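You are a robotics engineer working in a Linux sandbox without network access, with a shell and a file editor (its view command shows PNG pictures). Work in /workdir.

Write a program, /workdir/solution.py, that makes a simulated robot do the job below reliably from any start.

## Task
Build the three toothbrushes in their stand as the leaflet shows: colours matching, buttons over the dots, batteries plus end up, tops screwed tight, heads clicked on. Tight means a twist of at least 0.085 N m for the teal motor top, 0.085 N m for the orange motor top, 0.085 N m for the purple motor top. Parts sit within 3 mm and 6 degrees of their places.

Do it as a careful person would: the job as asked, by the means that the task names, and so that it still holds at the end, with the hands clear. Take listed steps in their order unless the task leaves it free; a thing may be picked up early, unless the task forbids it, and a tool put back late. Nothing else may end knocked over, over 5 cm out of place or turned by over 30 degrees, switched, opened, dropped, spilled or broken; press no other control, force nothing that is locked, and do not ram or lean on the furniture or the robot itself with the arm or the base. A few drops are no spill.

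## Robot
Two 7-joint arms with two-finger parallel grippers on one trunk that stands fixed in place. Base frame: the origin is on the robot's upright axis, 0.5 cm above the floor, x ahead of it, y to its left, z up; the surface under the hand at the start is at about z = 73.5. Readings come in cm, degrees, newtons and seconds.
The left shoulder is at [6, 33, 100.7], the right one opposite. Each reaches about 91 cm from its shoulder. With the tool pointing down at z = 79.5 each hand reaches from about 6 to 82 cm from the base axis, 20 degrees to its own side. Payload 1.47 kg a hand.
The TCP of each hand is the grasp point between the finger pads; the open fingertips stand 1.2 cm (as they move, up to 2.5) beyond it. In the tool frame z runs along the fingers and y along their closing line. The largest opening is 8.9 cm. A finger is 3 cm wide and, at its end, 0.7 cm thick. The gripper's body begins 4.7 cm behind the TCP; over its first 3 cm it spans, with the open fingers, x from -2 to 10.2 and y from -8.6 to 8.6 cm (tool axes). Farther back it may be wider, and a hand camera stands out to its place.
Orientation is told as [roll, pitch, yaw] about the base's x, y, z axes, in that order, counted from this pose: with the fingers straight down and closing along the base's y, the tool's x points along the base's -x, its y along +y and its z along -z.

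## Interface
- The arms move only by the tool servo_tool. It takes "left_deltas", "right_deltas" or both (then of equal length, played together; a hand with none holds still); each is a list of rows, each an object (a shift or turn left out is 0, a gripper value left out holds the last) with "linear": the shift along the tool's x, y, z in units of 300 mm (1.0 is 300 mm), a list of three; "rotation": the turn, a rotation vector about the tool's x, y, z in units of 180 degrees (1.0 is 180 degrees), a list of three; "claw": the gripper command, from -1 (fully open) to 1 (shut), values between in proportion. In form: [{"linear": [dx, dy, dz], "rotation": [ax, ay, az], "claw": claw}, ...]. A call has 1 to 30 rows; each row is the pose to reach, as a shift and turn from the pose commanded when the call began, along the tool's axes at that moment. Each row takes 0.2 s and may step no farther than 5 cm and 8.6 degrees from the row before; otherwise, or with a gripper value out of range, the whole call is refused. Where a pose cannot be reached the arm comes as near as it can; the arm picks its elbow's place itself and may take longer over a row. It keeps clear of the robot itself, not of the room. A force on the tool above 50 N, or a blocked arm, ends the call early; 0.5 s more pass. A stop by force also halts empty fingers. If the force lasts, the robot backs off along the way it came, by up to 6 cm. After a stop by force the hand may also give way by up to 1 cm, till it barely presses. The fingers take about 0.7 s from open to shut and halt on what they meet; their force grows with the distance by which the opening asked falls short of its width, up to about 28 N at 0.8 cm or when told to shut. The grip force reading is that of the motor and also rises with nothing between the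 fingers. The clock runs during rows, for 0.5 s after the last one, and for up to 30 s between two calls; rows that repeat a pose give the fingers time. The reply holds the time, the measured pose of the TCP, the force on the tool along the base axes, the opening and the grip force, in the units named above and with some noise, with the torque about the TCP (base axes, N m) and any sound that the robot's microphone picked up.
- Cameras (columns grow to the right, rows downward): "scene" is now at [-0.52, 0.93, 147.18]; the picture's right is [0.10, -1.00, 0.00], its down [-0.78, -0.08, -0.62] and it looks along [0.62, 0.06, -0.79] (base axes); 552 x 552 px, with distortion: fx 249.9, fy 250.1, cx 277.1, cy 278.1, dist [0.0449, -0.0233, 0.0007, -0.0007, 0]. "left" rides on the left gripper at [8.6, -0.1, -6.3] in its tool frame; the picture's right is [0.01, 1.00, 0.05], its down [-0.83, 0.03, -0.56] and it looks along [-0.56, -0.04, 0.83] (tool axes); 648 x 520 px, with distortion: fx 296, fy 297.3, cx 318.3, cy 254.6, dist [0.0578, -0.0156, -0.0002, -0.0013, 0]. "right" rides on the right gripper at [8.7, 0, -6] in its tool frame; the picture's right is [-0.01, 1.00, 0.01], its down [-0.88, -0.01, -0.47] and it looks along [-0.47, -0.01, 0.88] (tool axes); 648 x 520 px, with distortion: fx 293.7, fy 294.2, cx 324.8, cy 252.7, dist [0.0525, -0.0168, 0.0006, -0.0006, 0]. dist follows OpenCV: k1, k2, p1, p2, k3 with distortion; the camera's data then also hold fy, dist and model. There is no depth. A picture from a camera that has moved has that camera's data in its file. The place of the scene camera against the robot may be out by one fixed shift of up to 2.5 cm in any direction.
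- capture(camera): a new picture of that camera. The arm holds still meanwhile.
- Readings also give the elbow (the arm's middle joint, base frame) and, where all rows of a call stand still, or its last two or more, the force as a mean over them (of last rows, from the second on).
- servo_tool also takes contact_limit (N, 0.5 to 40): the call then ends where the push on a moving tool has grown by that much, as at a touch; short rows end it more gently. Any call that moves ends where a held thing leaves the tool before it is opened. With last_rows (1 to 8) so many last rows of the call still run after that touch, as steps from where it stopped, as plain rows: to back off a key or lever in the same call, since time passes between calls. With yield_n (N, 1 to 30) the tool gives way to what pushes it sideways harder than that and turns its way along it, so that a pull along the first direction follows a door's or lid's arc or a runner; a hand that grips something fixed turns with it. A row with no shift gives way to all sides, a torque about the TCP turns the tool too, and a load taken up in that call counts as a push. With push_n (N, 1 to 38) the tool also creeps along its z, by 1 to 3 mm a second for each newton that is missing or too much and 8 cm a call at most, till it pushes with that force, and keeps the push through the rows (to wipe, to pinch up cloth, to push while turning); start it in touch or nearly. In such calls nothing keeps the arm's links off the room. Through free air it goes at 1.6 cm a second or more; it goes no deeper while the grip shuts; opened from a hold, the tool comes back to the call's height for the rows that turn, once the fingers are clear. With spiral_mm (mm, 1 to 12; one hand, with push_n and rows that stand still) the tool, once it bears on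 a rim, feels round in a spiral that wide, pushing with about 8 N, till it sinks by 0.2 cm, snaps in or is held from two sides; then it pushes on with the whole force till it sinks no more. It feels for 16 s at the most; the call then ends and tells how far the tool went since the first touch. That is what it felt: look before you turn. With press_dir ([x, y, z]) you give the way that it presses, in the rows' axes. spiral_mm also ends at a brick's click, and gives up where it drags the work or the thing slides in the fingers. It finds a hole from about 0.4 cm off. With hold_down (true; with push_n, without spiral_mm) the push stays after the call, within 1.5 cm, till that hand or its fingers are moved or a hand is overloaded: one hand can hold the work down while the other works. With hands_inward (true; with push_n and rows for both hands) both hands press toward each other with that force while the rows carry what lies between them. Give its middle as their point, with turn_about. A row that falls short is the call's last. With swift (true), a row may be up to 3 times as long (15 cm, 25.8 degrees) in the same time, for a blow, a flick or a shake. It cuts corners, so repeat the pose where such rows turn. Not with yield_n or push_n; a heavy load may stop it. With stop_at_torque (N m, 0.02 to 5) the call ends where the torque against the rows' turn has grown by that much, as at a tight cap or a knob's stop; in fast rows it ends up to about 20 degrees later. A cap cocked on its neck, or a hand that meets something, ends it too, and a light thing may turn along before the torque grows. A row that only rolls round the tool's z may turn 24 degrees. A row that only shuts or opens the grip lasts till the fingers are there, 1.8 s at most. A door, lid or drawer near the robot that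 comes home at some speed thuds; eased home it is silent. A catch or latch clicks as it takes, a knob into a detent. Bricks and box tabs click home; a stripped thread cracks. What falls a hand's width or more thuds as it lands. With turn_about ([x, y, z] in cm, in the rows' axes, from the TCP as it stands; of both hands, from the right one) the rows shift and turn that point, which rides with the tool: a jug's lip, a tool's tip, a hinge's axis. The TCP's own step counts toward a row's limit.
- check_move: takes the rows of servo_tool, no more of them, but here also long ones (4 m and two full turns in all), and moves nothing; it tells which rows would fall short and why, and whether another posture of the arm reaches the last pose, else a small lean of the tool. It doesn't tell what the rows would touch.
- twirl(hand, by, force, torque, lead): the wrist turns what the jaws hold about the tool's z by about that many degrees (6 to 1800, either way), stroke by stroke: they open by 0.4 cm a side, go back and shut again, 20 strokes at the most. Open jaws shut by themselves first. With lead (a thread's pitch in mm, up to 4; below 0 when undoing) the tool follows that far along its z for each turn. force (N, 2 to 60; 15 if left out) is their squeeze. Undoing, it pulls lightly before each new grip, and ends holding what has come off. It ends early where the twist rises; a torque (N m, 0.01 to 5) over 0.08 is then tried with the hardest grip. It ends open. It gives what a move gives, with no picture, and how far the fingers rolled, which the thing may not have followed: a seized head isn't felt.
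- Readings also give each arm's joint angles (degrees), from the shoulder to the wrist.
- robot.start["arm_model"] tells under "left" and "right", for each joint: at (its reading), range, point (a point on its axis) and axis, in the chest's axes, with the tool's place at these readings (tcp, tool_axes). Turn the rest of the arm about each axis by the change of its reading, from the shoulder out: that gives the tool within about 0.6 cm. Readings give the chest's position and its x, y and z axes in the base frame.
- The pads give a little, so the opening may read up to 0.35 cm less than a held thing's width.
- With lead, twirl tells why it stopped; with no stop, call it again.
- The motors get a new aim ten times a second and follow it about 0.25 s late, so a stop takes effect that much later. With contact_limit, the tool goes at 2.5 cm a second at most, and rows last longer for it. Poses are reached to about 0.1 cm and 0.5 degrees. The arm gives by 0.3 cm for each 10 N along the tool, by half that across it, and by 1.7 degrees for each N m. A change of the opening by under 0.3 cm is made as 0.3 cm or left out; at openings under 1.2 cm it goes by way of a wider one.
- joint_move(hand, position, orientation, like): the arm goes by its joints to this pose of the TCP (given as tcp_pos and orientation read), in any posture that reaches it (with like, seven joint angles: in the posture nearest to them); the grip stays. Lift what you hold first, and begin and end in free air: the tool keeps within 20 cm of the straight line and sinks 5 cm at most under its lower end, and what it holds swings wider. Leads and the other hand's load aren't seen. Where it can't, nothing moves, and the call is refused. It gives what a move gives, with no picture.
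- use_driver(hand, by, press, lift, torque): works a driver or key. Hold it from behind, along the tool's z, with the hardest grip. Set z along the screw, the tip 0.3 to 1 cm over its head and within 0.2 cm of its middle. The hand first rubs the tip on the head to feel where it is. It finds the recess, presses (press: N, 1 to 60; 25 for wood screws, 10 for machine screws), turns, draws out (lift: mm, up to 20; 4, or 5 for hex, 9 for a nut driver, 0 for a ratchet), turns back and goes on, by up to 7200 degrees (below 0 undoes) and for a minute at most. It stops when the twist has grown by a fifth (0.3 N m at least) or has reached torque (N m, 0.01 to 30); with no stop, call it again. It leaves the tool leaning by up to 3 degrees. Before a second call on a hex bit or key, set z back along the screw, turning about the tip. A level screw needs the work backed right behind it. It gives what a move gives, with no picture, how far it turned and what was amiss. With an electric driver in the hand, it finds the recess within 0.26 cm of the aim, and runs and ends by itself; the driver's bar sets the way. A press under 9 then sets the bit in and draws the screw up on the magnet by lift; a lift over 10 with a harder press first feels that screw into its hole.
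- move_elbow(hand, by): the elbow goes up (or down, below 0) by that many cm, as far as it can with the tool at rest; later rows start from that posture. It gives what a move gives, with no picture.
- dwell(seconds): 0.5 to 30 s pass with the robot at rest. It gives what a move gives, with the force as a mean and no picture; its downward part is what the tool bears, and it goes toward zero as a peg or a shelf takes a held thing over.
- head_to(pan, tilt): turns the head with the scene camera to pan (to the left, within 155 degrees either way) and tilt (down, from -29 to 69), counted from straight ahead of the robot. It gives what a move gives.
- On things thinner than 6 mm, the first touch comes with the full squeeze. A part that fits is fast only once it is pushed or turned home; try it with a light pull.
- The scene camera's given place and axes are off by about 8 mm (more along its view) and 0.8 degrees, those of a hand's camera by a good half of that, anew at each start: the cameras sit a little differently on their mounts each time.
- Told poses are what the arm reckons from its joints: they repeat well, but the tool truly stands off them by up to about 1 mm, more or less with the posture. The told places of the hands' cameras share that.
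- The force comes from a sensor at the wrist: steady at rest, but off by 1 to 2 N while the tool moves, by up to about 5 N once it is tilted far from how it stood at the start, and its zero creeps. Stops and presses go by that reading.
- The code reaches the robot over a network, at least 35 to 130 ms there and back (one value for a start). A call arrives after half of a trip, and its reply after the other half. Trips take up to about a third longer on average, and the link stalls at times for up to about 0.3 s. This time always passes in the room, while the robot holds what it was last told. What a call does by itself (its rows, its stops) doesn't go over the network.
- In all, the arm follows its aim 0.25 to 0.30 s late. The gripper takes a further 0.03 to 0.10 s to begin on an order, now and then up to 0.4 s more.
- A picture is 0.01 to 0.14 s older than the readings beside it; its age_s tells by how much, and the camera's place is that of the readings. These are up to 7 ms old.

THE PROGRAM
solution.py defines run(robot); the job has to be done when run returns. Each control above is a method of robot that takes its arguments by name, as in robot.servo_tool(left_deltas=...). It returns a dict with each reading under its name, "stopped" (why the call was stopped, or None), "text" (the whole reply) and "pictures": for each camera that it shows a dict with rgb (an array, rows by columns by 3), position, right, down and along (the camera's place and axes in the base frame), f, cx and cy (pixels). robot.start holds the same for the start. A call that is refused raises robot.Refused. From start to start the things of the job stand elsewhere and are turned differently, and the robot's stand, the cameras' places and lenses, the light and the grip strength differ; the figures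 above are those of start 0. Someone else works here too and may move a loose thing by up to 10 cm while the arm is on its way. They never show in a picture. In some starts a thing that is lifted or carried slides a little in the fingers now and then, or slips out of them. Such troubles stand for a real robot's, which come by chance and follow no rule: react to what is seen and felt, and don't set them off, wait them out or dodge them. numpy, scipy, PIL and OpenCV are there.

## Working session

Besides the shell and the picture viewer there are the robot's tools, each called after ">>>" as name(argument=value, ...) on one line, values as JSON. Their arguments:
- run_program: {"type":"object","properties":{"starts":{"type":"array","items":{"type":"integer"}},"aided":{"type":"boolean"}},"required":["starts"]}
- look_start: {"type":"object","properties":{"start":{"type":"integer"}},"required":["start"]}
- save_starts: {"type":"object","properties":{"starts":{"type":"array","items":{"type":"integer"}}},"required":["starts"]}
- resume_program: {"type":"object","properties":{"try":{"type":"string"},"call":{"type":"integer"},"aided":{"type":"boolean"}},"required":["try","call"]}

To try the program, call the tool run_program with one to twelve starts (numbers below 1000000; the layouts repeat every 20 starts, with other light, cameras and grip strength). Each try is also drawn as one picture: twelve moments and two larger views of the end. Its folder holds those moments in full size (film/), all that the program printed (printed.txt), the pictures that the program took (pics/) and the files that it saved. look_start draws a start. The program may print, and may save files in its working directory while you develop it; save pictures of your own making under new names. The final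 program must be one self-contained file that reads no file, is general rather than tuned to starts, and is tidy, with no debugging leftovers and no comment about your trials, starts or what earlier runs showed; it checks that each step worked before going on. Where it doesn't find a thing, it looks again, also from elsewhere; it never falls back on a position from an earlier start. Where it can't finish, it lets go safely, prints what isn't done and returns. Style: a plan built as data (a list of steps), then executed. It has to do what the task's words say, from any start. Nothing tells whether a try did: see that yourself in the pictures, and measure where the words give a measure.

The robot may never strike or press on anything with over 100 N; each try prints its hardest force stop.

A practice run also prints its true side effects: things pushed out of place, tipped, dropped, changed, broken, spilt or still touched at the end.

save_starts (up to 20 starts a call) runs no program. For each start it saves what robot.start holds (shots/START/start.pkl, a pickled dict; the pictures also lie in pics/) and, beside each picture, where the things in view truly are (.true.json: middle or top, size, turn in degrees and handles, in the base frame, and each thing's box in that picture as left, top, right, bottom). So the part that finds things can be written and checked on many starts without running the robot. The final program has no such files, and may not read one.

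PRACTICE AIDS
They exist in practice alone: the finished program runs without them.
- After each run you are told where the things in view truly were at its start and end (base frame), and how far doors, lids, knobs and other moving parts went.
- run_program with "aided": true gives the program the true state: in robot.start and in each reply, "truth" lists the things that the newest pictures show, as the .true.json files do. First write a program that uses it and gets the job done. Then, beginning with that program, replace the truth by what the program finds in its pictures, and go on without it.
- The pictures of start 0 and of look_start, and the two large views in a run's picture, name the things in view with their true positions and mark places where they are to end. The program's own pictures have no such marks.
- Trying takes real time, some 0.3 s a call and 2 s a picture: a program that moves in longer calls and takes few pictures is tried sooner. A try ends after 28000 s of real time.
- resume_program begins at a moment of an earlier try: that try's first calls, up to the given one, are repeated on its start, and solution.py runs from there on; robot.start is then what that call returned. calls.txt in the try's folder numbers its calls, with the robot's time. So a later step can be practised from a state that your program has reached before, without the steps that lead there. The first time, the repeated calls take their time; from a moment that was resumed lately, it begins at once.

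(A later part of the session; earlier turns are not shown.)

>>> run_program(starts=[0,1,2,3,4,5,6,8,9,11,14,19], aided=true)

```text
start 0: the program ran to its end; ended at 1957 s after 1134 calls; force stops 0; side effects: none; picture: runs/023_start0/film.png
truly, at the start (base frame, cm): toothbrush stand middle [58.6, 8.7, 75.3], turned -81.0 degrees; teal toothbrush handle middle [43.6, 8.9, 77.1], turned 4.0 degrees; toothbrush battery middle [61.6, 34.9, 76.0], turned -151.0 degrees; orange toothbrush handle middle [68.9, 23.9, 77.1], turned -70.0 degrees; toothbrush battery middle [67.5, 42.7, 76.0], turned 0.0 degrees; purple toothbrush handle middle [37.8, 19.2, 77.1], turned 69.0 degrees; toothbrush battery middle [70.6, 6.8, 76.0], turned -31.0 degrees; teal motor top middle [75.4, -26.8, 74.6], turned 76.0 degrees; teal brush head middle [63.1, -15.0, 78.0], turned -80.0 degrees; orange motor top middle [70.0, 16.1, 74.7], turned 131.0 degrees; orange brush head middle [63.4, -10.0, 78.0], turned -90.0 degrees; purple motor top middle [55.6, -28.7, 74.7], turned -143.0 degrees; purple brush head middle [65.0, -21.3, 78.0], turned -99.0 degrees; battery block middle [54.0, 34.7, 74.4], turned -73.0 degrees; peg block middle [63.9, -15.7, 74.7], turned -85.0 degrees
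truly, at the end (base frame, cm): toothbrush stand middle [58.6, 8.7, 75.3], turned -82.0 degrees; teal toothbrush handle middle [58.0, 16.0, 78.7], turned -81.0 degrees; orange toothbrush handle middle [59.0, 8.8, 78.7], turned -81.0 degrees; purple toothbrush handle middle [60.1, 1.5, 78.7], turned -85.0 degrees; teal motor top middle [58.0, 16.0, 84.2], turned 54.0 degrees; teal brush head middle [57.7, 16.0, 88.8], turned -81.0 degrees; orange motor top middle [59.0, 8.8, 84.2], turned 82.0 degrees; orange brush head middle [58.8, 8.7, 88.8], turned -81.0 degrees; purple motor top middle [60.1, 1.5, 84.2], turned -4.0 degrees; purple brush head middle [59.9, 1.5, 88.8], turned -81.0 degrees; battery block middle [54.0, 34.7, 74.4], turned -73.0 degrees
Could not set the purple brush's top on: joint_move was refused: it found no way there; nothing moved.
Could not see that the button of the purple brush's handle is still over its dot: the button of the purple brush's handle is not over its dot.
Could not see that the button of the purple brush's handle is still over its dot: the button of the purple brush's handle is not over its dot.
Could not see that the button of the purple brush's handle is still over its dot: the button of the purple brush's handle is not over its dot.
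Could not see that the button of the purple brush's handle is still over its dot: the button of the purple brush's handle is not over its dot.
Not done: see that the button of the purple brush's handle is still over its dot; see that the button of the orange brush's handle is still over its dot; see that the button of the teal brush's handle is still over its dot

start 1: the program ran to its end; ended at 1686 s after 1060 calls; force stops 0; side effects: none; picture: runs/023_start1/film.png
truly, at the start (base frame, cm): toothbrush stand middle [56.6, 14.8, 76.3], turned 167.0 degrees; teal toothbrush handle middle [45.9, 35.9, 78.2], turned -178.0 degrees; toothbrush battery middle [54.4, 46.2, 77.0], turned 26.0 degrees; orange toothbrush handle middle [69.2, 27.3, 78.2], turned 119.0 degrees; toothbrush battery middle [37.7, 19.9, 77.0], turned 50.0 degrees; purple toothbrush handle middle [42.0, -4.6, 78.2], turned -76.0 degrees; toothbrush battery middle [40.4, 27.2, 77.0], turned 9.0 degrees; teal motor top middle [60.1, 5.2, 75.7], turned -105.0 degrees; teal brush head middle [48.3, -18.1, 79.1], turned -102.0 degrees; orange motor top middle [49.8, -4.5, 75.7], turned 166.0 degrees; orange brush head middle [46.5, -26.6, 79.1], turned -106.0 degrees; purple motor top middle [66.4, -33.3, 75.7], turned 47.0 degrees; purple brush head middle [45.2, -23.4, 79.1], turned -107.0 degrees; battery block middle [55.5, 33.6, 75.4], turned -100.0 degrees; peg block middle [46.6, -21.7, 75.7], turned -110.0 degrees
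truly, at the end (base frame, cm): toothbrush stand middle [56.6, 14.8, 76.3], turned 167.0 degrees; teal toothbrush handle middle [63.8, 12.7, 79.8], turned 171.0 degrees; orange toothbrush handle middle [56.6, 14.4, 79.8], turned 168.0 degrees; purple toothbrush handle middle [49.3, 16.2, 79.8], turned 168.0 degrees; teal motor top middle [63.8, 12.7, 85.4], turned -23.0 degrees; teal brush head middle [63.8, 12.9, 90.1], turned 170.0 degrees; orange motor top middle [56.6, 14.4, 85.4], turned 106.0 degrees; orange brush head middle [56.6, 14.6, 90.1], turned 166.0 degrees; purple motor top middle [49.3, 16.2, 85.4], turned 122.0 degrees; purple brush head middle [49.3, 16.4, 90.1], turned 168.0 degrees; battery block middle [55.5, 33.6, 75.4], turned -100.0 degrees; peg block middle [46.6, -21.7, 75.7], turned -110.0 degrees
Could not set the orange brush's top on: joint_move was refused: it found no way there; nothing moved.
Could not see that the button of the teal brush's handle is still over its dot: the button of the teal brush's handle is not over its dot.
Could not see that the button of the purple brush's handle is still over its dot: the button of the purple brush's handle is not over its dot.
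All done.

start 2: the program ran to its end; ended at 1482 s after 905 calls; force stops 0; side effects: none; picture: runs/023_start2/film.png
truly, at the start (base frame, cm): toothbrush stand middle [56.9, -9.4, 75.0], turned 178.0 degrees; teal toothbrush handle middle [33.1, -3.5, 76.8], turned -103.0 degrees; toothbrush battery middle [40.2, 6.6, 75.7], turned -43.0 degrees; orange toothbrush handle middle [41.3, -26.9, 76.8], turned -54.0 degrees; toothbrush battery middle [38.7, -5.8, 75.7], turned 120.0 degrees; purple toothbrush handle middle [58.8, 23.8, 76.8], turned -54.0 degrees; toothbrush battery middle [54.1, 21.3, 75.7], turned -39.0 degrees; teal motor top middle [58.4, -42.3, 74.3], turned 82.0 degrees; teal brush head middle [46.5, -42.6, 77.8], turned -114.0 degrees; orange motor top middle [51.1, -28.1, 74.3], turned 176.0 degrees; orange brush head middle [44.7, -45.4, 77.8], turned -101.0 degrees; purple motor top middle [47.9, -56.8, 74.3], turned 136.0 degrees; purple brush head middle [47.2, -35.5, 77.8], turned -91.0 degrees; peg block middle [47.4, -40.4, 74.5], turned -103.0 degrees; battery block middle [55.1, 6.5, 74.1], turned 135.0 degrees
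truly, at the end (base frame, cm): toothbrush stand middle [57.0, -9.4, 75.0], turned 177.0 degrees; teal toothbrush handle middle [64.4, -10.1, 78.4], turned 178.0 degrees; orange toothbrush handle middle [57.0, -9.7, 78.4], turned 177.0 degrees; purple toothbrush handle middle [49.6, -9.4, 78.4], turned 178.0 degrees; teal motor top middle [64.4, -10.1, 84.0], turned 62.0 degrees; teal brush head middle [64.4, -9.9, 88.7], turned 177.0 degrees; orange motor top middle [57.0, -9.7, 84.0], turned -153.0 degrees; orange brush head middle [57.0, -9.5, 88.7], turned 177.0 degrees; purple motor top middle [49.6, -9.4, 84.0], turned -15.0 degrees; purple brush head middle [49.6, -9.2, 88.7], turned 177.0 degrees; peg block middle [47.4, -40.4, 74.5], turned -103.0 degrees
Could not put the teal brush's battery in, plus end up: the right hand was stopped: stopped (right hand): the held thing left the tool; the commanded pose is now the measured one.
Could not put the teal brush's battery in, plus end up: joint_move was refused: it found no way there; nothing moved.
All done.

start 3: the program ran to its end; ended at 1391 s after 860 calls; force stops 0; side effects: none; picture: runs/023_start3/film.png
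truly, at the start (base frame, cm): toothbrush stand middle [53.3, -8.6, 75.1], turned -14.0 degrees; teal toothbrush handle middle [52.0, 13.5, 76.8], turned -5.0 degrees; toothbrush battery middle [77.3, 26.5, 75.7], turned 139.0 degrees; orange toothbrush handle middle [48.1, 34.2, 76.8], turned 156.0 degrees; toothbrush battery middle [45.7, 19.0, 75.7], turned -175.0 degrees; purple toothbrush handle middle [76.2, 22.0, 76.8], turned -155.0 degrees; toothbrush battery middle [71.4, 10.9, 75.7], turned 158.0 degrees; teal motor top middle [39.6, -35.0, 74.4], turned 174.0 degrees; teal brush head middle [60.9, -20.9, 77.7], turned -126.0 degrees; orange motor top middle [45.0, -28.2, 74.5], turned 148.0 degrees; orange brush head middle [59.6, -25.0, 77.7], turned -128.0 degrees; purple motor top middle [76.5, -11.7, 74.5], turned 142.0 degrees; purple brush head middle [55.7, -28.7, 77.7], turned -127.0 degrees; peg block middle [58.8, -27.0, 74.5], turned -123.0 degrees; battery block middle [65.7, 21.8, 74.2], turned -54.0 degrees
truly, at the end (base frame, cm): toothbrush stand middle [53.3, -8.5, 75.1], turned -14.0 degrees; teal toothbrush handle middle [46.6, -6.4, 78.4], turned -15.0 degrees; orange toothbrush handle middle [53.4, -8.1, 78.4], turned -17.0 degrees; purple toothbrush handle middle [60.3, -9.9, 78.4], turned -15.0 degrees; teal motor top middle [46.6, -6.4, 83.7], turned 8.0 degrees; teal brush head middle [46.5, -6.6, 88.1], turned -15.0 degrees; orange motor top middle [53.4, -8.1, 83.7], turned 149.0 degrees; orange brush head middle [53.4, -8.3, 88.1], turned -18.0 degrees; purple motor top middle [60.3, -9.9, 83.7], turned -150.0 degrees; purple brush head middle [60.2, -10.1, 88.1], turned -21.0 degrees; peg block middle [58.8, -27.0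, 74.5], turned -123.0 degrees
Could not set the teal brush's top on: joint_move was refused: it found no way there; nothing moved.
All done.

start 4: the program ran to its end; ended at 1624 s after 972 calls; force stops 0; side effects: none; picture: runs/023_start4/film.png
truly, at the start (base frame, cm): toothbrush stand middle [47.4, -4.5, 76.6], turned 101.0 degrees; teal toothbrush handle middle [63.2, -16.4, 78.6], turned 119.0 degrees; toothbrush battery middle [66.0, 0.4, 77.4], turned -125.0 degrees; orange toothbrush handle middle [50.9, 25.2, 78.6], turned -35.0 degrees; toothbrush battery middle [70.0, 23.7, 77.4], turned 94.0 degrees; purple toothbrush handle middle [61.6, 7.5, 78.6], turned 41.0 degrees; toothbrush battery middle [59.8, 36.3, 77.4], turned 87.0 degrees; teal motor top middle [42.2, -37.4, 75.9], turned 172.0 degrees; teal brush head middle [51.2, -24.5, 79.6], turned -87.0 degrees; orange motor top middle [44.6, -26.3, 75.9], turned 171.0 degrees; orange brush head middle [57.7, -34.5, 79.6], turned -36.0 degrees; purple motor top middle [71.9, -16.5, 75.9], turned -97.0 degrees; purple brush head middle [52.7, -29.8, 79.6], turned -69.0 degrees; peg block middle [54.8, -29.7, 76.0], turned -74.0 degrees; battery block middle [62.6, 22.9, 75.6], turned -65.0 degrees
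truly, at the end (base frame, cm): toothbrush stand middle [47.4, -4.4, 76.6], turned 101.0 degrees; teal toothbrush handle middle [48.6, -12.3, 80.3], turned 102.0 degrees; orange toothbrush handle middle [47.0, -4.5, 80.3], turned 102.0 degrees; purple toothbrush handle middle [45.4, 3.4, 80.3], turned 102.0 degrees; toothbrush battery middle [45.4, 3.4, 82.9], turned 97.0 degrees; teal motor top middle [48.6, -12.3, 86.4], turned -99.0 degrees; teal brush head middle [48.8, -12.3, 91.4], turned 101.0 degrees; orange motor top middle [47.0, -4.5, 86.4], turned -90.0 degrees; orange brush head middle [47.3, -4.4, 91.4], turned 100.0 degrees; purple motor top middle [45.4, 3.4, 86.4], turned -145.0 degrees; purple brush head middle [45.7, 3.4, 91.4], turned 101.0 degrees; peg block middle [54.8, -29.7, 76.0], turned -74.0 degrees
Could not set the teal brush's top on: the teal brush's top did not go down to its place.
All done.

start 5: the program ran to its end; ended at 1631 s after 878 calls; force stops 0; side effects: none; picture: runs/023_start5/film.png
truly, at the start (base frame, cm): toothbrush stand middle [34.1, -11.9, 74.9], turned -52.0 degrees; teal toothbrush handle middle [43.6, 26.6, 76.8], turned -9.0 degrees; toothbrush battery middle [31.6, 31.8, 75.6], turned -45.0 degrees; orange toothbrush handle middle [32.5, 19.0, 76.8], turned -7.0 degrees; toothbrush battery middle [25.6, 11.5, 75.6], turned 179.0 degrees; purple toothbrush handle middle [36.3, 24.2, 76.8], turned -38.0 degrees; toothbrush battery middle [37.5, 16.1, 75.6], turned 80.0 degrees; teal motor top middle [32.7, -31.0, 74.2], turned -135.0 degrees; teal brush head middle [51.2, -28.1, 77.7], turned -113.0 degrees; orange motor top middle [53.9, -4.1, 74.2], turned -127.0 degrees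; orange brush head middle [53.1, -25.5, 77.7], turned -108.0 degrees; purple motor top middle [53.1, -15.7, 74.2], turned -110.0 degrees; purple brush head middle [51.3, -31.6, 77.7], turned -131.0 degrees; peg block middle [51.4, -28.2, 74.2], turned -113.0 degrees; battery block middle [54.1, 16.4, 73.9], turned -81.0 degrees; leaflet middle [72.5, 1.5, 86.3], turned -90.0 degrees
truly, at the end (base frame, cm): toothbrush stand middle [34.2, -11.9, 74.9], turned -52.0 degrees; teal toothbrush handle middle [29.8, -5.5, 78.5], turned -51.0 degrees; orange toothbrush handle middle [34.5, -11.6, 78.5], turned -52.0 degrees; purple toothbrush handle middle [39.3, -17.7, 78.5], turned -53.0 degrees; teal motor top middle [29.8, -5.5, 84.3], turned 68.0 degrees; teal brush head middle [29.6, -5.6, 89.2], turned -51.0 degrees; orange motor top middle [34.5, -11.6, 84.3], turned -80.0 degrees; orange brush head middle [34.3, -11.8, 89.2], turned -52.0 degrees; purple motor top middle [39.3, -17.7, 84.3], turned -58.0 degrees; purple brush head middle [39.1, -17.9, 89.2], turned -51.0 degrees; peg block middle [51.4, -28.2, 74.2], turned -113.0 degrees
All done.

start 6: the program ran to its end; ended at 1433 s after 883 calls; force stops 0; side effects: none; picture: runs/023_start6/film.png
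truly, at the start (base frame, cm): toothbrush stand middle [36.5, 1.4, 75.8], turned 104.0 degrees; teal toothbrush handle middle [52.0, 37.6, 77.7], turned -158.0 degrees; toothbrush battery middle [48.6, 4.7, 76.5], turned 96.0 degrees; orange toothbrush handle middle [50.8, -2.3, 77.7], turned -151.0 degrees; toothbrush battery middle [39.9, 27.9, 76.5], turned 18.0 degrees; purple toothbrush handle middle [54.1, -5.7, 77.7], turned 137.0 degrees; toothbrush battery middle [45.9, -5.1, 76.5], turned -157.0 degrees; teal motor top middle [49.5, -18.8, 75.2], turned -132.0 degrees; teal brush head middle [60.1, -22.6, 78.7], turned -88.0 degrees; orange motor top middle [48.6, 12.0, 75.2], turned 15.0 degrees; orange brush head middle [60.0, -12.5, 78.7], turned -93.0 degrees; purple motor top middle [55.2, -36.1, 75.2], turned 47.0 degrees; purple brush head middle [61.6, -15.2, 78.7], turned -88.0 degrees; battery block middle [51.3, 23.6, 74.9], turned -85.0 degrees; peg block middle [61.7, -18.1, 75.3], turned -89.0 degrees; leaflet middle [80.8, -11.5, 87.3], turned -77.0 degrees
truly, at the end (base frame, cm): toothbrush stand middle [36.5, 1.4, 75.8], turned 104.0 degrees; teal toothbrush handle middle [37.9, -5.9, 79.3], turned 104.0 degrees; orange toothbrush handle middle [36.1, 1.3, 79.3], turned 103.0 degrees; purple toothbrush handle middle [34.3, 8.5, 79.3], turned 105.0 degrees; teal motor top middle [37.9, -5.9, 84.9], turned -175.0 degrees; teal brush head middle [38.1, -5.8, 89.6], turned 104.0 degrees; orange motor top middle [36.1, 1.3, 84.9], turned -174.0 degrees; orange brush head middle [36.3, 1.4, 89.5], turned 102.0 degrees; purple motor top middle [34.3, 8.5, 84.9], turned 112.0 degrees; purple brush head middle [34.5, 8.6, 89.5], turned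 104.0 degrees; battery block middle [51.3, 23.6, 74.9], turned -85.0 degrees
Could not set the purple brush's top on: joint_move was refused: it found no way there; nothing moved.
Could not set the purple brush's top on: joint_move was refused: it found no way there; nothing moved.
Could not set the purple brush's top on: joint_move was refused: it found no way there; nothing moved.
All done.

start 8: the program ran to its end; ended at 1470 s after 801 calls; force stops 0; side effects: none; picture: runs/023_start8/film.png
truly, at the start (base frame, cm): toothbrush stand middle [61.0, -3.1, 74.9], turned -61.0 degrees; teal toothbrush handle middle [44.8, 9.5, 76.7], turned 51.0 degrees; toothbrush battery middle [35.3, 17.1, 75.6], turned 47.0 degrees; orange toothbrush handle middle [49.2, 11.2, 76.7], turned 28.0 degrees; toothbrush battery middle [63.4, 10.6, 75.6], turned -39.0 degrees; purple toothbrush handle middle [38.3, -6.0, 76.7], turned -60.0 degrees; toothbrush battery middle [46.8, -6.3, 75.6], turned 91.0 degrees; teal motor top middle [53.4, -16.7, 74.3], turned -76.0 degrees; teal brush head middle [53.6, -23.0, 77.7], turned -79.0 degrees; orange motor top middle [72.8, -43.2, 74.3], turned 84.0 degrees; orange brush head middle [59.5, -31.4, 77.7], turned -71.0 degrees; purple motor top middle [42.6, -38.1, 74.3], turned -71.0 degrees; purple brush head middle [58.5, -27.4, 77.7], turned -54.0 degrees; peg block middle [57.5, -28.8, 74.4], turned -70.0 degrees; battery block middle [64.9, 23.9, 75.5], turned -76.0 degrees
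truly, at the end (base frame, cm): toothbrush stand middle [61.1, -3.1, 74.9], turned -62.0 degrees; teal toothbrush handle middle [58.0, 3.4, 78.2], turned -62.0 degrees; orange toothbrush handle middle [61.4, -2.9, 78.2], turned -61.0 degrees; purple toothbrush handle middle [64.8, -9.3, 78.2], turned -61.0 degrees; teal motor top middle [58.0, 3.4, 83.7], turned -25.0 degrees; teal brush head middle [57.8, 3.3, 88.2], turned -61.0 degrees; orange motor top middle [61.4, -2.9, 83.7], turned 44.0 degrees; orange brush head middle [61.2, -3.0, 88.2], turned -61.0 degrees; purple motor top middle [64.8, -9.3, 83.7], turned 59.0 degrees; purple brush head middle [64.7, -9.4, 88.2], turned -62.0 degrees; peg block middle [57.5, -28.8, 74.4], turned -70.0 degrees
All done.

start 9: the program ran to its end; ended at 1453 s after 841 calls; force stops 0; side effects: none; picture: runs/023_start9/film.png
truly, at the start (base frame, cm): toothbrush stand middle [62.0, 0.1, 75.4], turned -92.0 degrees; teal toothbrush handle middle [81.4, -0.1, 77.3], turned -2.0 degrees; toothbrush battery middle [76.0, 9.4, 76.1], turned 100.0 degrees; orange toothbrush handle middle [38.6, 28.2, 77.3], turned 73.0 degrees; toothbrush battery middle [44.3, -4.8, 76.1], turned -159.0 degrees; purple toothbrush handle middle [75.4, -4.9, 77.3], turned -39.0 degrees; toothbrush battery middle [49.1, 1.5, 76.1], turned -97.0 degrees; teal motor top middle [61.3, -41.2, 74.7], turned -60.0 degrees; teal brush head middle [70.8, -17.4, 78.2], turned -65.0 degrees; orange motor top middle [51.0, -8.0, 74.8], turned 17.0 degrees; orange brush head middle [70.8, -20.8, 78.2], turned -62.0 degrees; purple motor top middle [55.3, -18.2, 74.8], turned -9.0 degrees; purple brush head middle [74.3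, -22.3, 78.2], turned -81.0 degrees; battery block middle [62.0, 26.4, 74.5], turned -84.0 degrees; peg block middle [72.6, -19.4, 74.8], turned -76.0 degrees
truly, at the end (base frame, cm): toothbrush stand middle [62.1, 0.1, 75.4], turned -92.0 degrees; teal toothbrush handle middle [62.8, 7.6, 78.9], turned -92.0 degrees; orange toothbrush handle middle [62.5, 0.1, 78.9], turned -90.0 degrees; purple toothbrush handle middle [62.2, -7.4, 78.9], turned -92.0 degrees; teal motor top middle [62.8, 7.6, 84.6], turned -71.0 degrees; teal brush head middle [62.6, 7.6, 89.3], turned -92.0 degrees; orange motor top middle [62.5, 0.1, 84.6], turned -107.0 degrees; orange brush head middle [62.3, 0.1, 89.3], turned -93.0 degrees; purple motor top middle [62.2, -7.4, 84.6], turned -8.0 degrees; purple brush head middle [62.0, -7.4, 89.3], turned -93.0 degrees
All done.

start 11: the program ran to its end; ended at 1455 s after 841 calls; force stops 0; side effects: none; picture: runs/023_start11/film.png
truly, at the start (base frame, cm): toothbrush stand middle [61.6, -7.0, 76.1], turned -18.0 degrees; teal toothbrush handle middle [86.4, 5.5, 78.0], turned 66.0 degrees; toothbrush battery middle [69.0, 27.3, 76.9], turned -72.0 degrees; orange toothbrush handle middle [64.4, 31.8, 78.0], turned -24.0 degrees; toothbrush battery middle [64.6, 3.2, 76.9], turned 129.0 degrees; purple toothbrush handle middle [57.4, 21.8, 78.0], turned 67.0 degrees; toothbrush battery middle [70.5, 15.6, 76.9], turned -35.0 degrees; teal motor top middle [82.3, -35.9, 75.5], turned -101.0 degrees; teal brush head middle [62.2, -27.5, 79.0], turned -125.0 degrees; orange motor top middle [51.1, -31.9, 75.5], turned 157.0 degrees; orange brush head middle [64.7, -21.5, 79.0], turned -123.0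 degrees; purple motor top middle [74.6, -20.4, 75.5], turned -159.0 degrees; purple brush head middle [59.1, -30.3, 79.0], turned -118.0 degrees; peg block middle [62.7, -25.0, 75.6], turned -127.0 degrees
truly, at the end (base frame, cm): toothbrush stand middle [61.6, -7.0, 76.1], turned -19.0 degrees; teal toothbrush handle middle [54.7, -4.3, 79.6], turned -19.0 degrees; orange toothbrush handle middle [61.8, -6.6, 79.6], turned -18.0 degrees; purple toothbrush handle middle [68.9, -9.0, 79.6], turned -20.0 degrees; teal motor top middle [54.7, -4.3, 85.2], turned 155.0 degrees; teal brush head middle [54.6, -4.5, 89.9], turned -19.0 degrees; orange motor top middle [61.8, -6.6, 85.2], turned 135.0 degrees; orange brush head middle [61.7, -6.8, 89.9], turned -18.0 degrees; purple motor top middle [68.9, -9.0, 85.2], turned 141.0 degrees; purple brush head middle [68.8, -9.2, 89.9], turned -19.0 degrees
All done.

start 14: the program ran to its end; ended at 1412 s after 880 calls; force stops 0; side effects: none; picture: runs/023_start14/film.png
truly, at the start (base frame, cm): toothbrush stand middle [67.2, -14.8, 76.1], turned -155.0 degrees; teal toothbrush handle middle [50.9, 25.2, 78.0], turned -20.0 degrees; toothbrush battery middle [44.1, -7.7, 76.8], turned -120.0 degrees; orange toothbrush handle middle [54.9, 24.4, 78.0], turned 97.0 degrees; toothbrush battery middle [58.7, 8.3, 76.8], turned -122.0 degrees; purple toothbrush handle middle [41.8, 1.7, 78.0], turned -81.0 degrees; toothbrush battery middle [57.8, 14.9, 76.8], turned 96.0 degrees; teal motor top middle [46.8, -20.3, 75.5], turned -111.0 degrees; teal brush head middle [71.4, -40.9, 78.8], turned -54.0 degrees; orange motor top middle [66.3, -24.8, 75.5], turned 180.0 degrees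; orange brush head middle [67.1, -36.9, 78.8], turned -57.0 degrees; purple motor top middle [56.8, -27.6, 75.5], turned 148.0 degrees; purple brush head middle [66.3, -31.1, 78.8], turned -61.0 degrees; peg block middle [68.5, -36.9, 75.5], turned -61.0 degrees
truly, at the end (base frame, cm): toothbrush stand middle [67.3, -14.8, 76.1], turned -155.0 degrees; teal toothbrush handle middle [74.1, -12.2, 79.5], turned -155.0 degrees; orange toothbrush handle middle [67.5, -15.2, 79.5], turned -157.0 degrees; purple toothbrush handle middle [60.9, -18.2, 79.5], turned -155.0 degrees; teal motor top middle [74.1, -12.2, 85.0], turned 11.0 degrees; teal brush head middle [74.0, -12.0, 89.6], turned -156.0 degrees; orange motor top middle [67.5, -15.2, 85.0], turned -6.0 degrees; orange brush head middle [67.4, -15.0, 89.6], turned -157.0 degrees; purple motor top middle [60.9, -18.2, 85.0], turned 71.0 degrees; purple brush head middle [60.8, -18.0, 89.6], turned -155.0 degrees
Could not set the orange brush's top on: the orange brush's top did not go down to its place.
All done.

start 19: the program ran to its end; ended at 1494 s after 884 calls; force stops 0; side effects: none; picture: runs/023_start19/film.png
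truly, at the start (base frame, cm): toothbrush stand middle [71.8, -5.1, 75.1], turned 12.0 degrees; teal toothbrush handle middle [78.3, 11.9, 77.0], turned 84.0 degrees; toothbrush battery middle [49.6, 18.5, 75.9], turned 108.0 degrees; orange toothbrush handle middle [52.3, 5.1, 77.0], turned -167.0 degrees; toothbrush battery middle [52.2, 26.3, 75.9], turned -19.0 degrees; purple toothbrush handle middle [70.7, 12.7, 77.0], turned -179.0 degrees; toothbrush battery middle [57.6, 19.8, 75.9], turned 167.0 degrees; teal motor top middle [55.6, -26.2, 74.5], turned 52.0 degrees; teal brush head middle [65.8, -23.9, 78.0], turned -99.0 degrees; orange motor top middle [51.2, -16.0, 74.5], turned -128.0 degrees; orange brush head middle [68.7, -21.4, 78.0], turned -116.0 degrees; purple motor top middle [64.2, -34.8, 74.5], turned -107.0 degrees; purple brush head middle [71.5, -16.3, 78.0], turned -123.0 degrees; peg block middle [69.7, -19.2, 74.6], turned -117.0 degrees; battery block middle [80.2, 26.7, 74.2], turned -133.0 degrees; leaflet middle [97.6, -16.1, 86.6], turned -88.0 degrees
truly, at the end (base frame, cm): toothbrush stand middle [71.9, -5.1, 75.1], turned 12.0 degrees; teal toothbrush handle middle [64.4, -6.2, 78.7], turned 11.0 degrees; orange toothbrush handle middle [71.8, -4.7, 78.7], turned 13.0 degrees; purple toothbrush handle middle [79.2, -3.1, 78.7], turned 11.0 degrees; toothbrush battery middle [64.5, -6.2, 81.1], turned 124.0 degrees; teal motor top middle [64.4, -6.2, 84.4], turned -56.0 degrees; teal brush head middle [64.5, -6.4, 89.1], turned 13.0 degrees; orange motor top middle [71.8, -4.7, 84.4], turned -92.0 degrees; orange brush head middle [71.8, -4.9, 89.1], turned 11.0 degrees; purple motor top middle [79.2, -3.1, 84.6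], turned -152.0 degrees; purple brush head middle [79.3, -3.4, 89.4], turned 13.0 degrees
All done.
```

```bash
cd /workdir && ls && wc -l src/*.py && ./sm 023 '' 200 | head -150
```

```text
build.sh
data
dev
dg
ed.py
exp
pics
py
runs
shots
sm
solution.py
src
start0
tab.py
tab2.py
   21 src/00_head.py
   52 src/10_geometry.py
   70 src/20_shapes.py
  239 src/30_vision.py
   76 src/33_maps.py
  333 src/35_world.py
  342 src/40_arm.py
  209 src/50_planning.py
  336 src/60_work.py
   68 src/90_run.py
 1746 total
=== 023_start0
[143 235s] NUDGE orange handle [ 0.06 -0.   -0.02] [-5.8, 2.8, 10.7]
[301 524s] REFUSED joint_move it found no way there; nothing moved [ 22.6   12.96  -1.41 135.21  35.22 -11.06  47.89]
[301 524s] SETBACK joint_move was refused: it found no way there; nothing moved
[864 1483s] SETBACK the button of the purple handle is not over its dot
[949 1635s] SETBACK the button of the purple handle is not over its dot
[1034 1788s] SETBACK the button of the purple handle is not over its dot
[1117 1930s] SETBACK the button of the purple handle is not over its dot
=== 023_start1
[434 690s] REFUSED joint_move it found no way there; nothing moved [ 26.31  37.38   2.65 111.97 -48.75 -40.44  23.74]
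[434 690s] SETBACK joint_move was refused: it found no way there; nothing moved
[898 1437s] SETBACK the button of the teal handle is not over its dot
[1006 1605s] SETBACK the button of the purple handle is not over its dot
=== 023_start11
[187 310s] NUDGE teal handle [ 0.    0.07 -0.06] [-2.8, 4.6, 10.4]
=== 023_start14
[462 754s] NUDGE orange top [ 0.02 -0.1   0.79] [-2.5, -1.2, 9.1]
[463 771s] SPIRAL orange top [ 0.22 -0.06  0.81] [-2.5, -1.3, 8.4]
[463 771s] SETBACK the orange top did not go down to its place
=== 023_start19
[105 169s] SLID purple handle [0.46 0.75 3.62] [0.06 0.   0.06] 0.00 before ERR[-0.    0.07  0.01] yaw -0.7 tilt 0.1/0 after ERR[ 0.03  0.02 -0.05] yaw -0.7 tilt 0.1/0
[141 237s] NUDGE purple handle [-0.03  0.02 -0.07] [-7.9, -3.6, 9.5]
[252 425s] NUDGE teal handle [-0.02  0.02  1.75] [-5.5, -1.8, 9.8]
[253 428s] SPIRAL teal handle [-0.17 -0.04 -0.02] [-0.3, 0.2, 0.4]
[753 1282s] NUDGE purple head [0.1  0.07 0.8 ] [-2.0, -1.1, 8.8]
=== 023_start2
[206 342s] STOP joint_move stopped (right hand): the held thing left the tool; the commanded pose is now the measured one
[206 342s] SETBACK the right hand was stopped: stopped (right hand): the held thing left the tool; the commanded pose is now the measured one
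[281 441s] REFUSED joint_move it found no way there; nothing moved [ 76.48  50.44  12.57  87.2  104.7  -68.53 -47.94]
[281 441s] SETBACK joint_move was refused: it found no way there; nothing moved
=== 023_start3
[141 219s] NUDGE orange handle [ 0.04 -0.03  1.65] [-3.9, 3.7, 9.1]
[142 222s] SPIRAL orange handle [-0.11  0.1   0.04] [-0.1, -0.1, 0.8]
[505 843s] REFUSED joint_move it found no way there; nothing moved [  7.74  -4.82   0.82 155.17 -51.96  -6.42 -35.43]
[505 843s] SETBACK joint_move was refused: it found no way there; nothing moved
=== 023_start4
[418 681s] NUDGE teal top [0.04 0.01 0.82] [0.3, -0.3, 10.3]
[419 698s] SPIRAL teal top [ 0.11 -0.3   0.87] [0.4, 1.2, 8.2]
[419 698s] SETBACK the teal top did not go down to its place
[436 718s] SLID teal top [0.29 0.44 4.93] [-0.32  0.   -0.03] -1.00 before ERR[ 0.39 -0.1   0.09] tilt 0.2/1 after ERR[ 0.28 -0.1  -0.19] tilt 0.8/1
[589 994s] NUDGE orange top [ 0.03 -0.08 -0.03] [-3.1, 2.0, 9.6]
[848 1434s] NUDGE teal head [0.11 0.05 0.64] [-0.5, 0.3, 8.6]
[931 1563s] NUDGE purple head [0.1  0.12 1.07] [-0.1, 0.2, 9.6]
=== 023_start5
[667 1225s] NUDGE purple head [0.19 0.1  1.02] [-1.2, -0.6, 10.0]
=== 023_start6
[509 856s] REFUSED joint_move it found no way there; nothing moved [ 86.39  49.88  -5.02  80.21 -56.12 113.27 137.58]
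[509 856s] SETBACK joint_move was refused: it found no way there; nothing moved
[547 910s] REFUSED joint_move it found no way there; nothing moved [ 87.58  27.3   -3.22 117.43 -71.59  82.82 144.83]
[547 910s] SETBACK joint_move was refused: it found no way there; nothing moved
[584 965s] REFUSED joint_move it found no way there; nothing moved [ 83.33  32.96  -3.87  84.39 -47.91 105.73 131.04]
[584 965s] SETBACK joint_move was refused: it found no way there; nothing moved
=== 023_start8
=== 023_start9
[113 175s] NUDGE teal handle [0.03 0.03 0.02] [-5.0, -3.6, 10.0]
```

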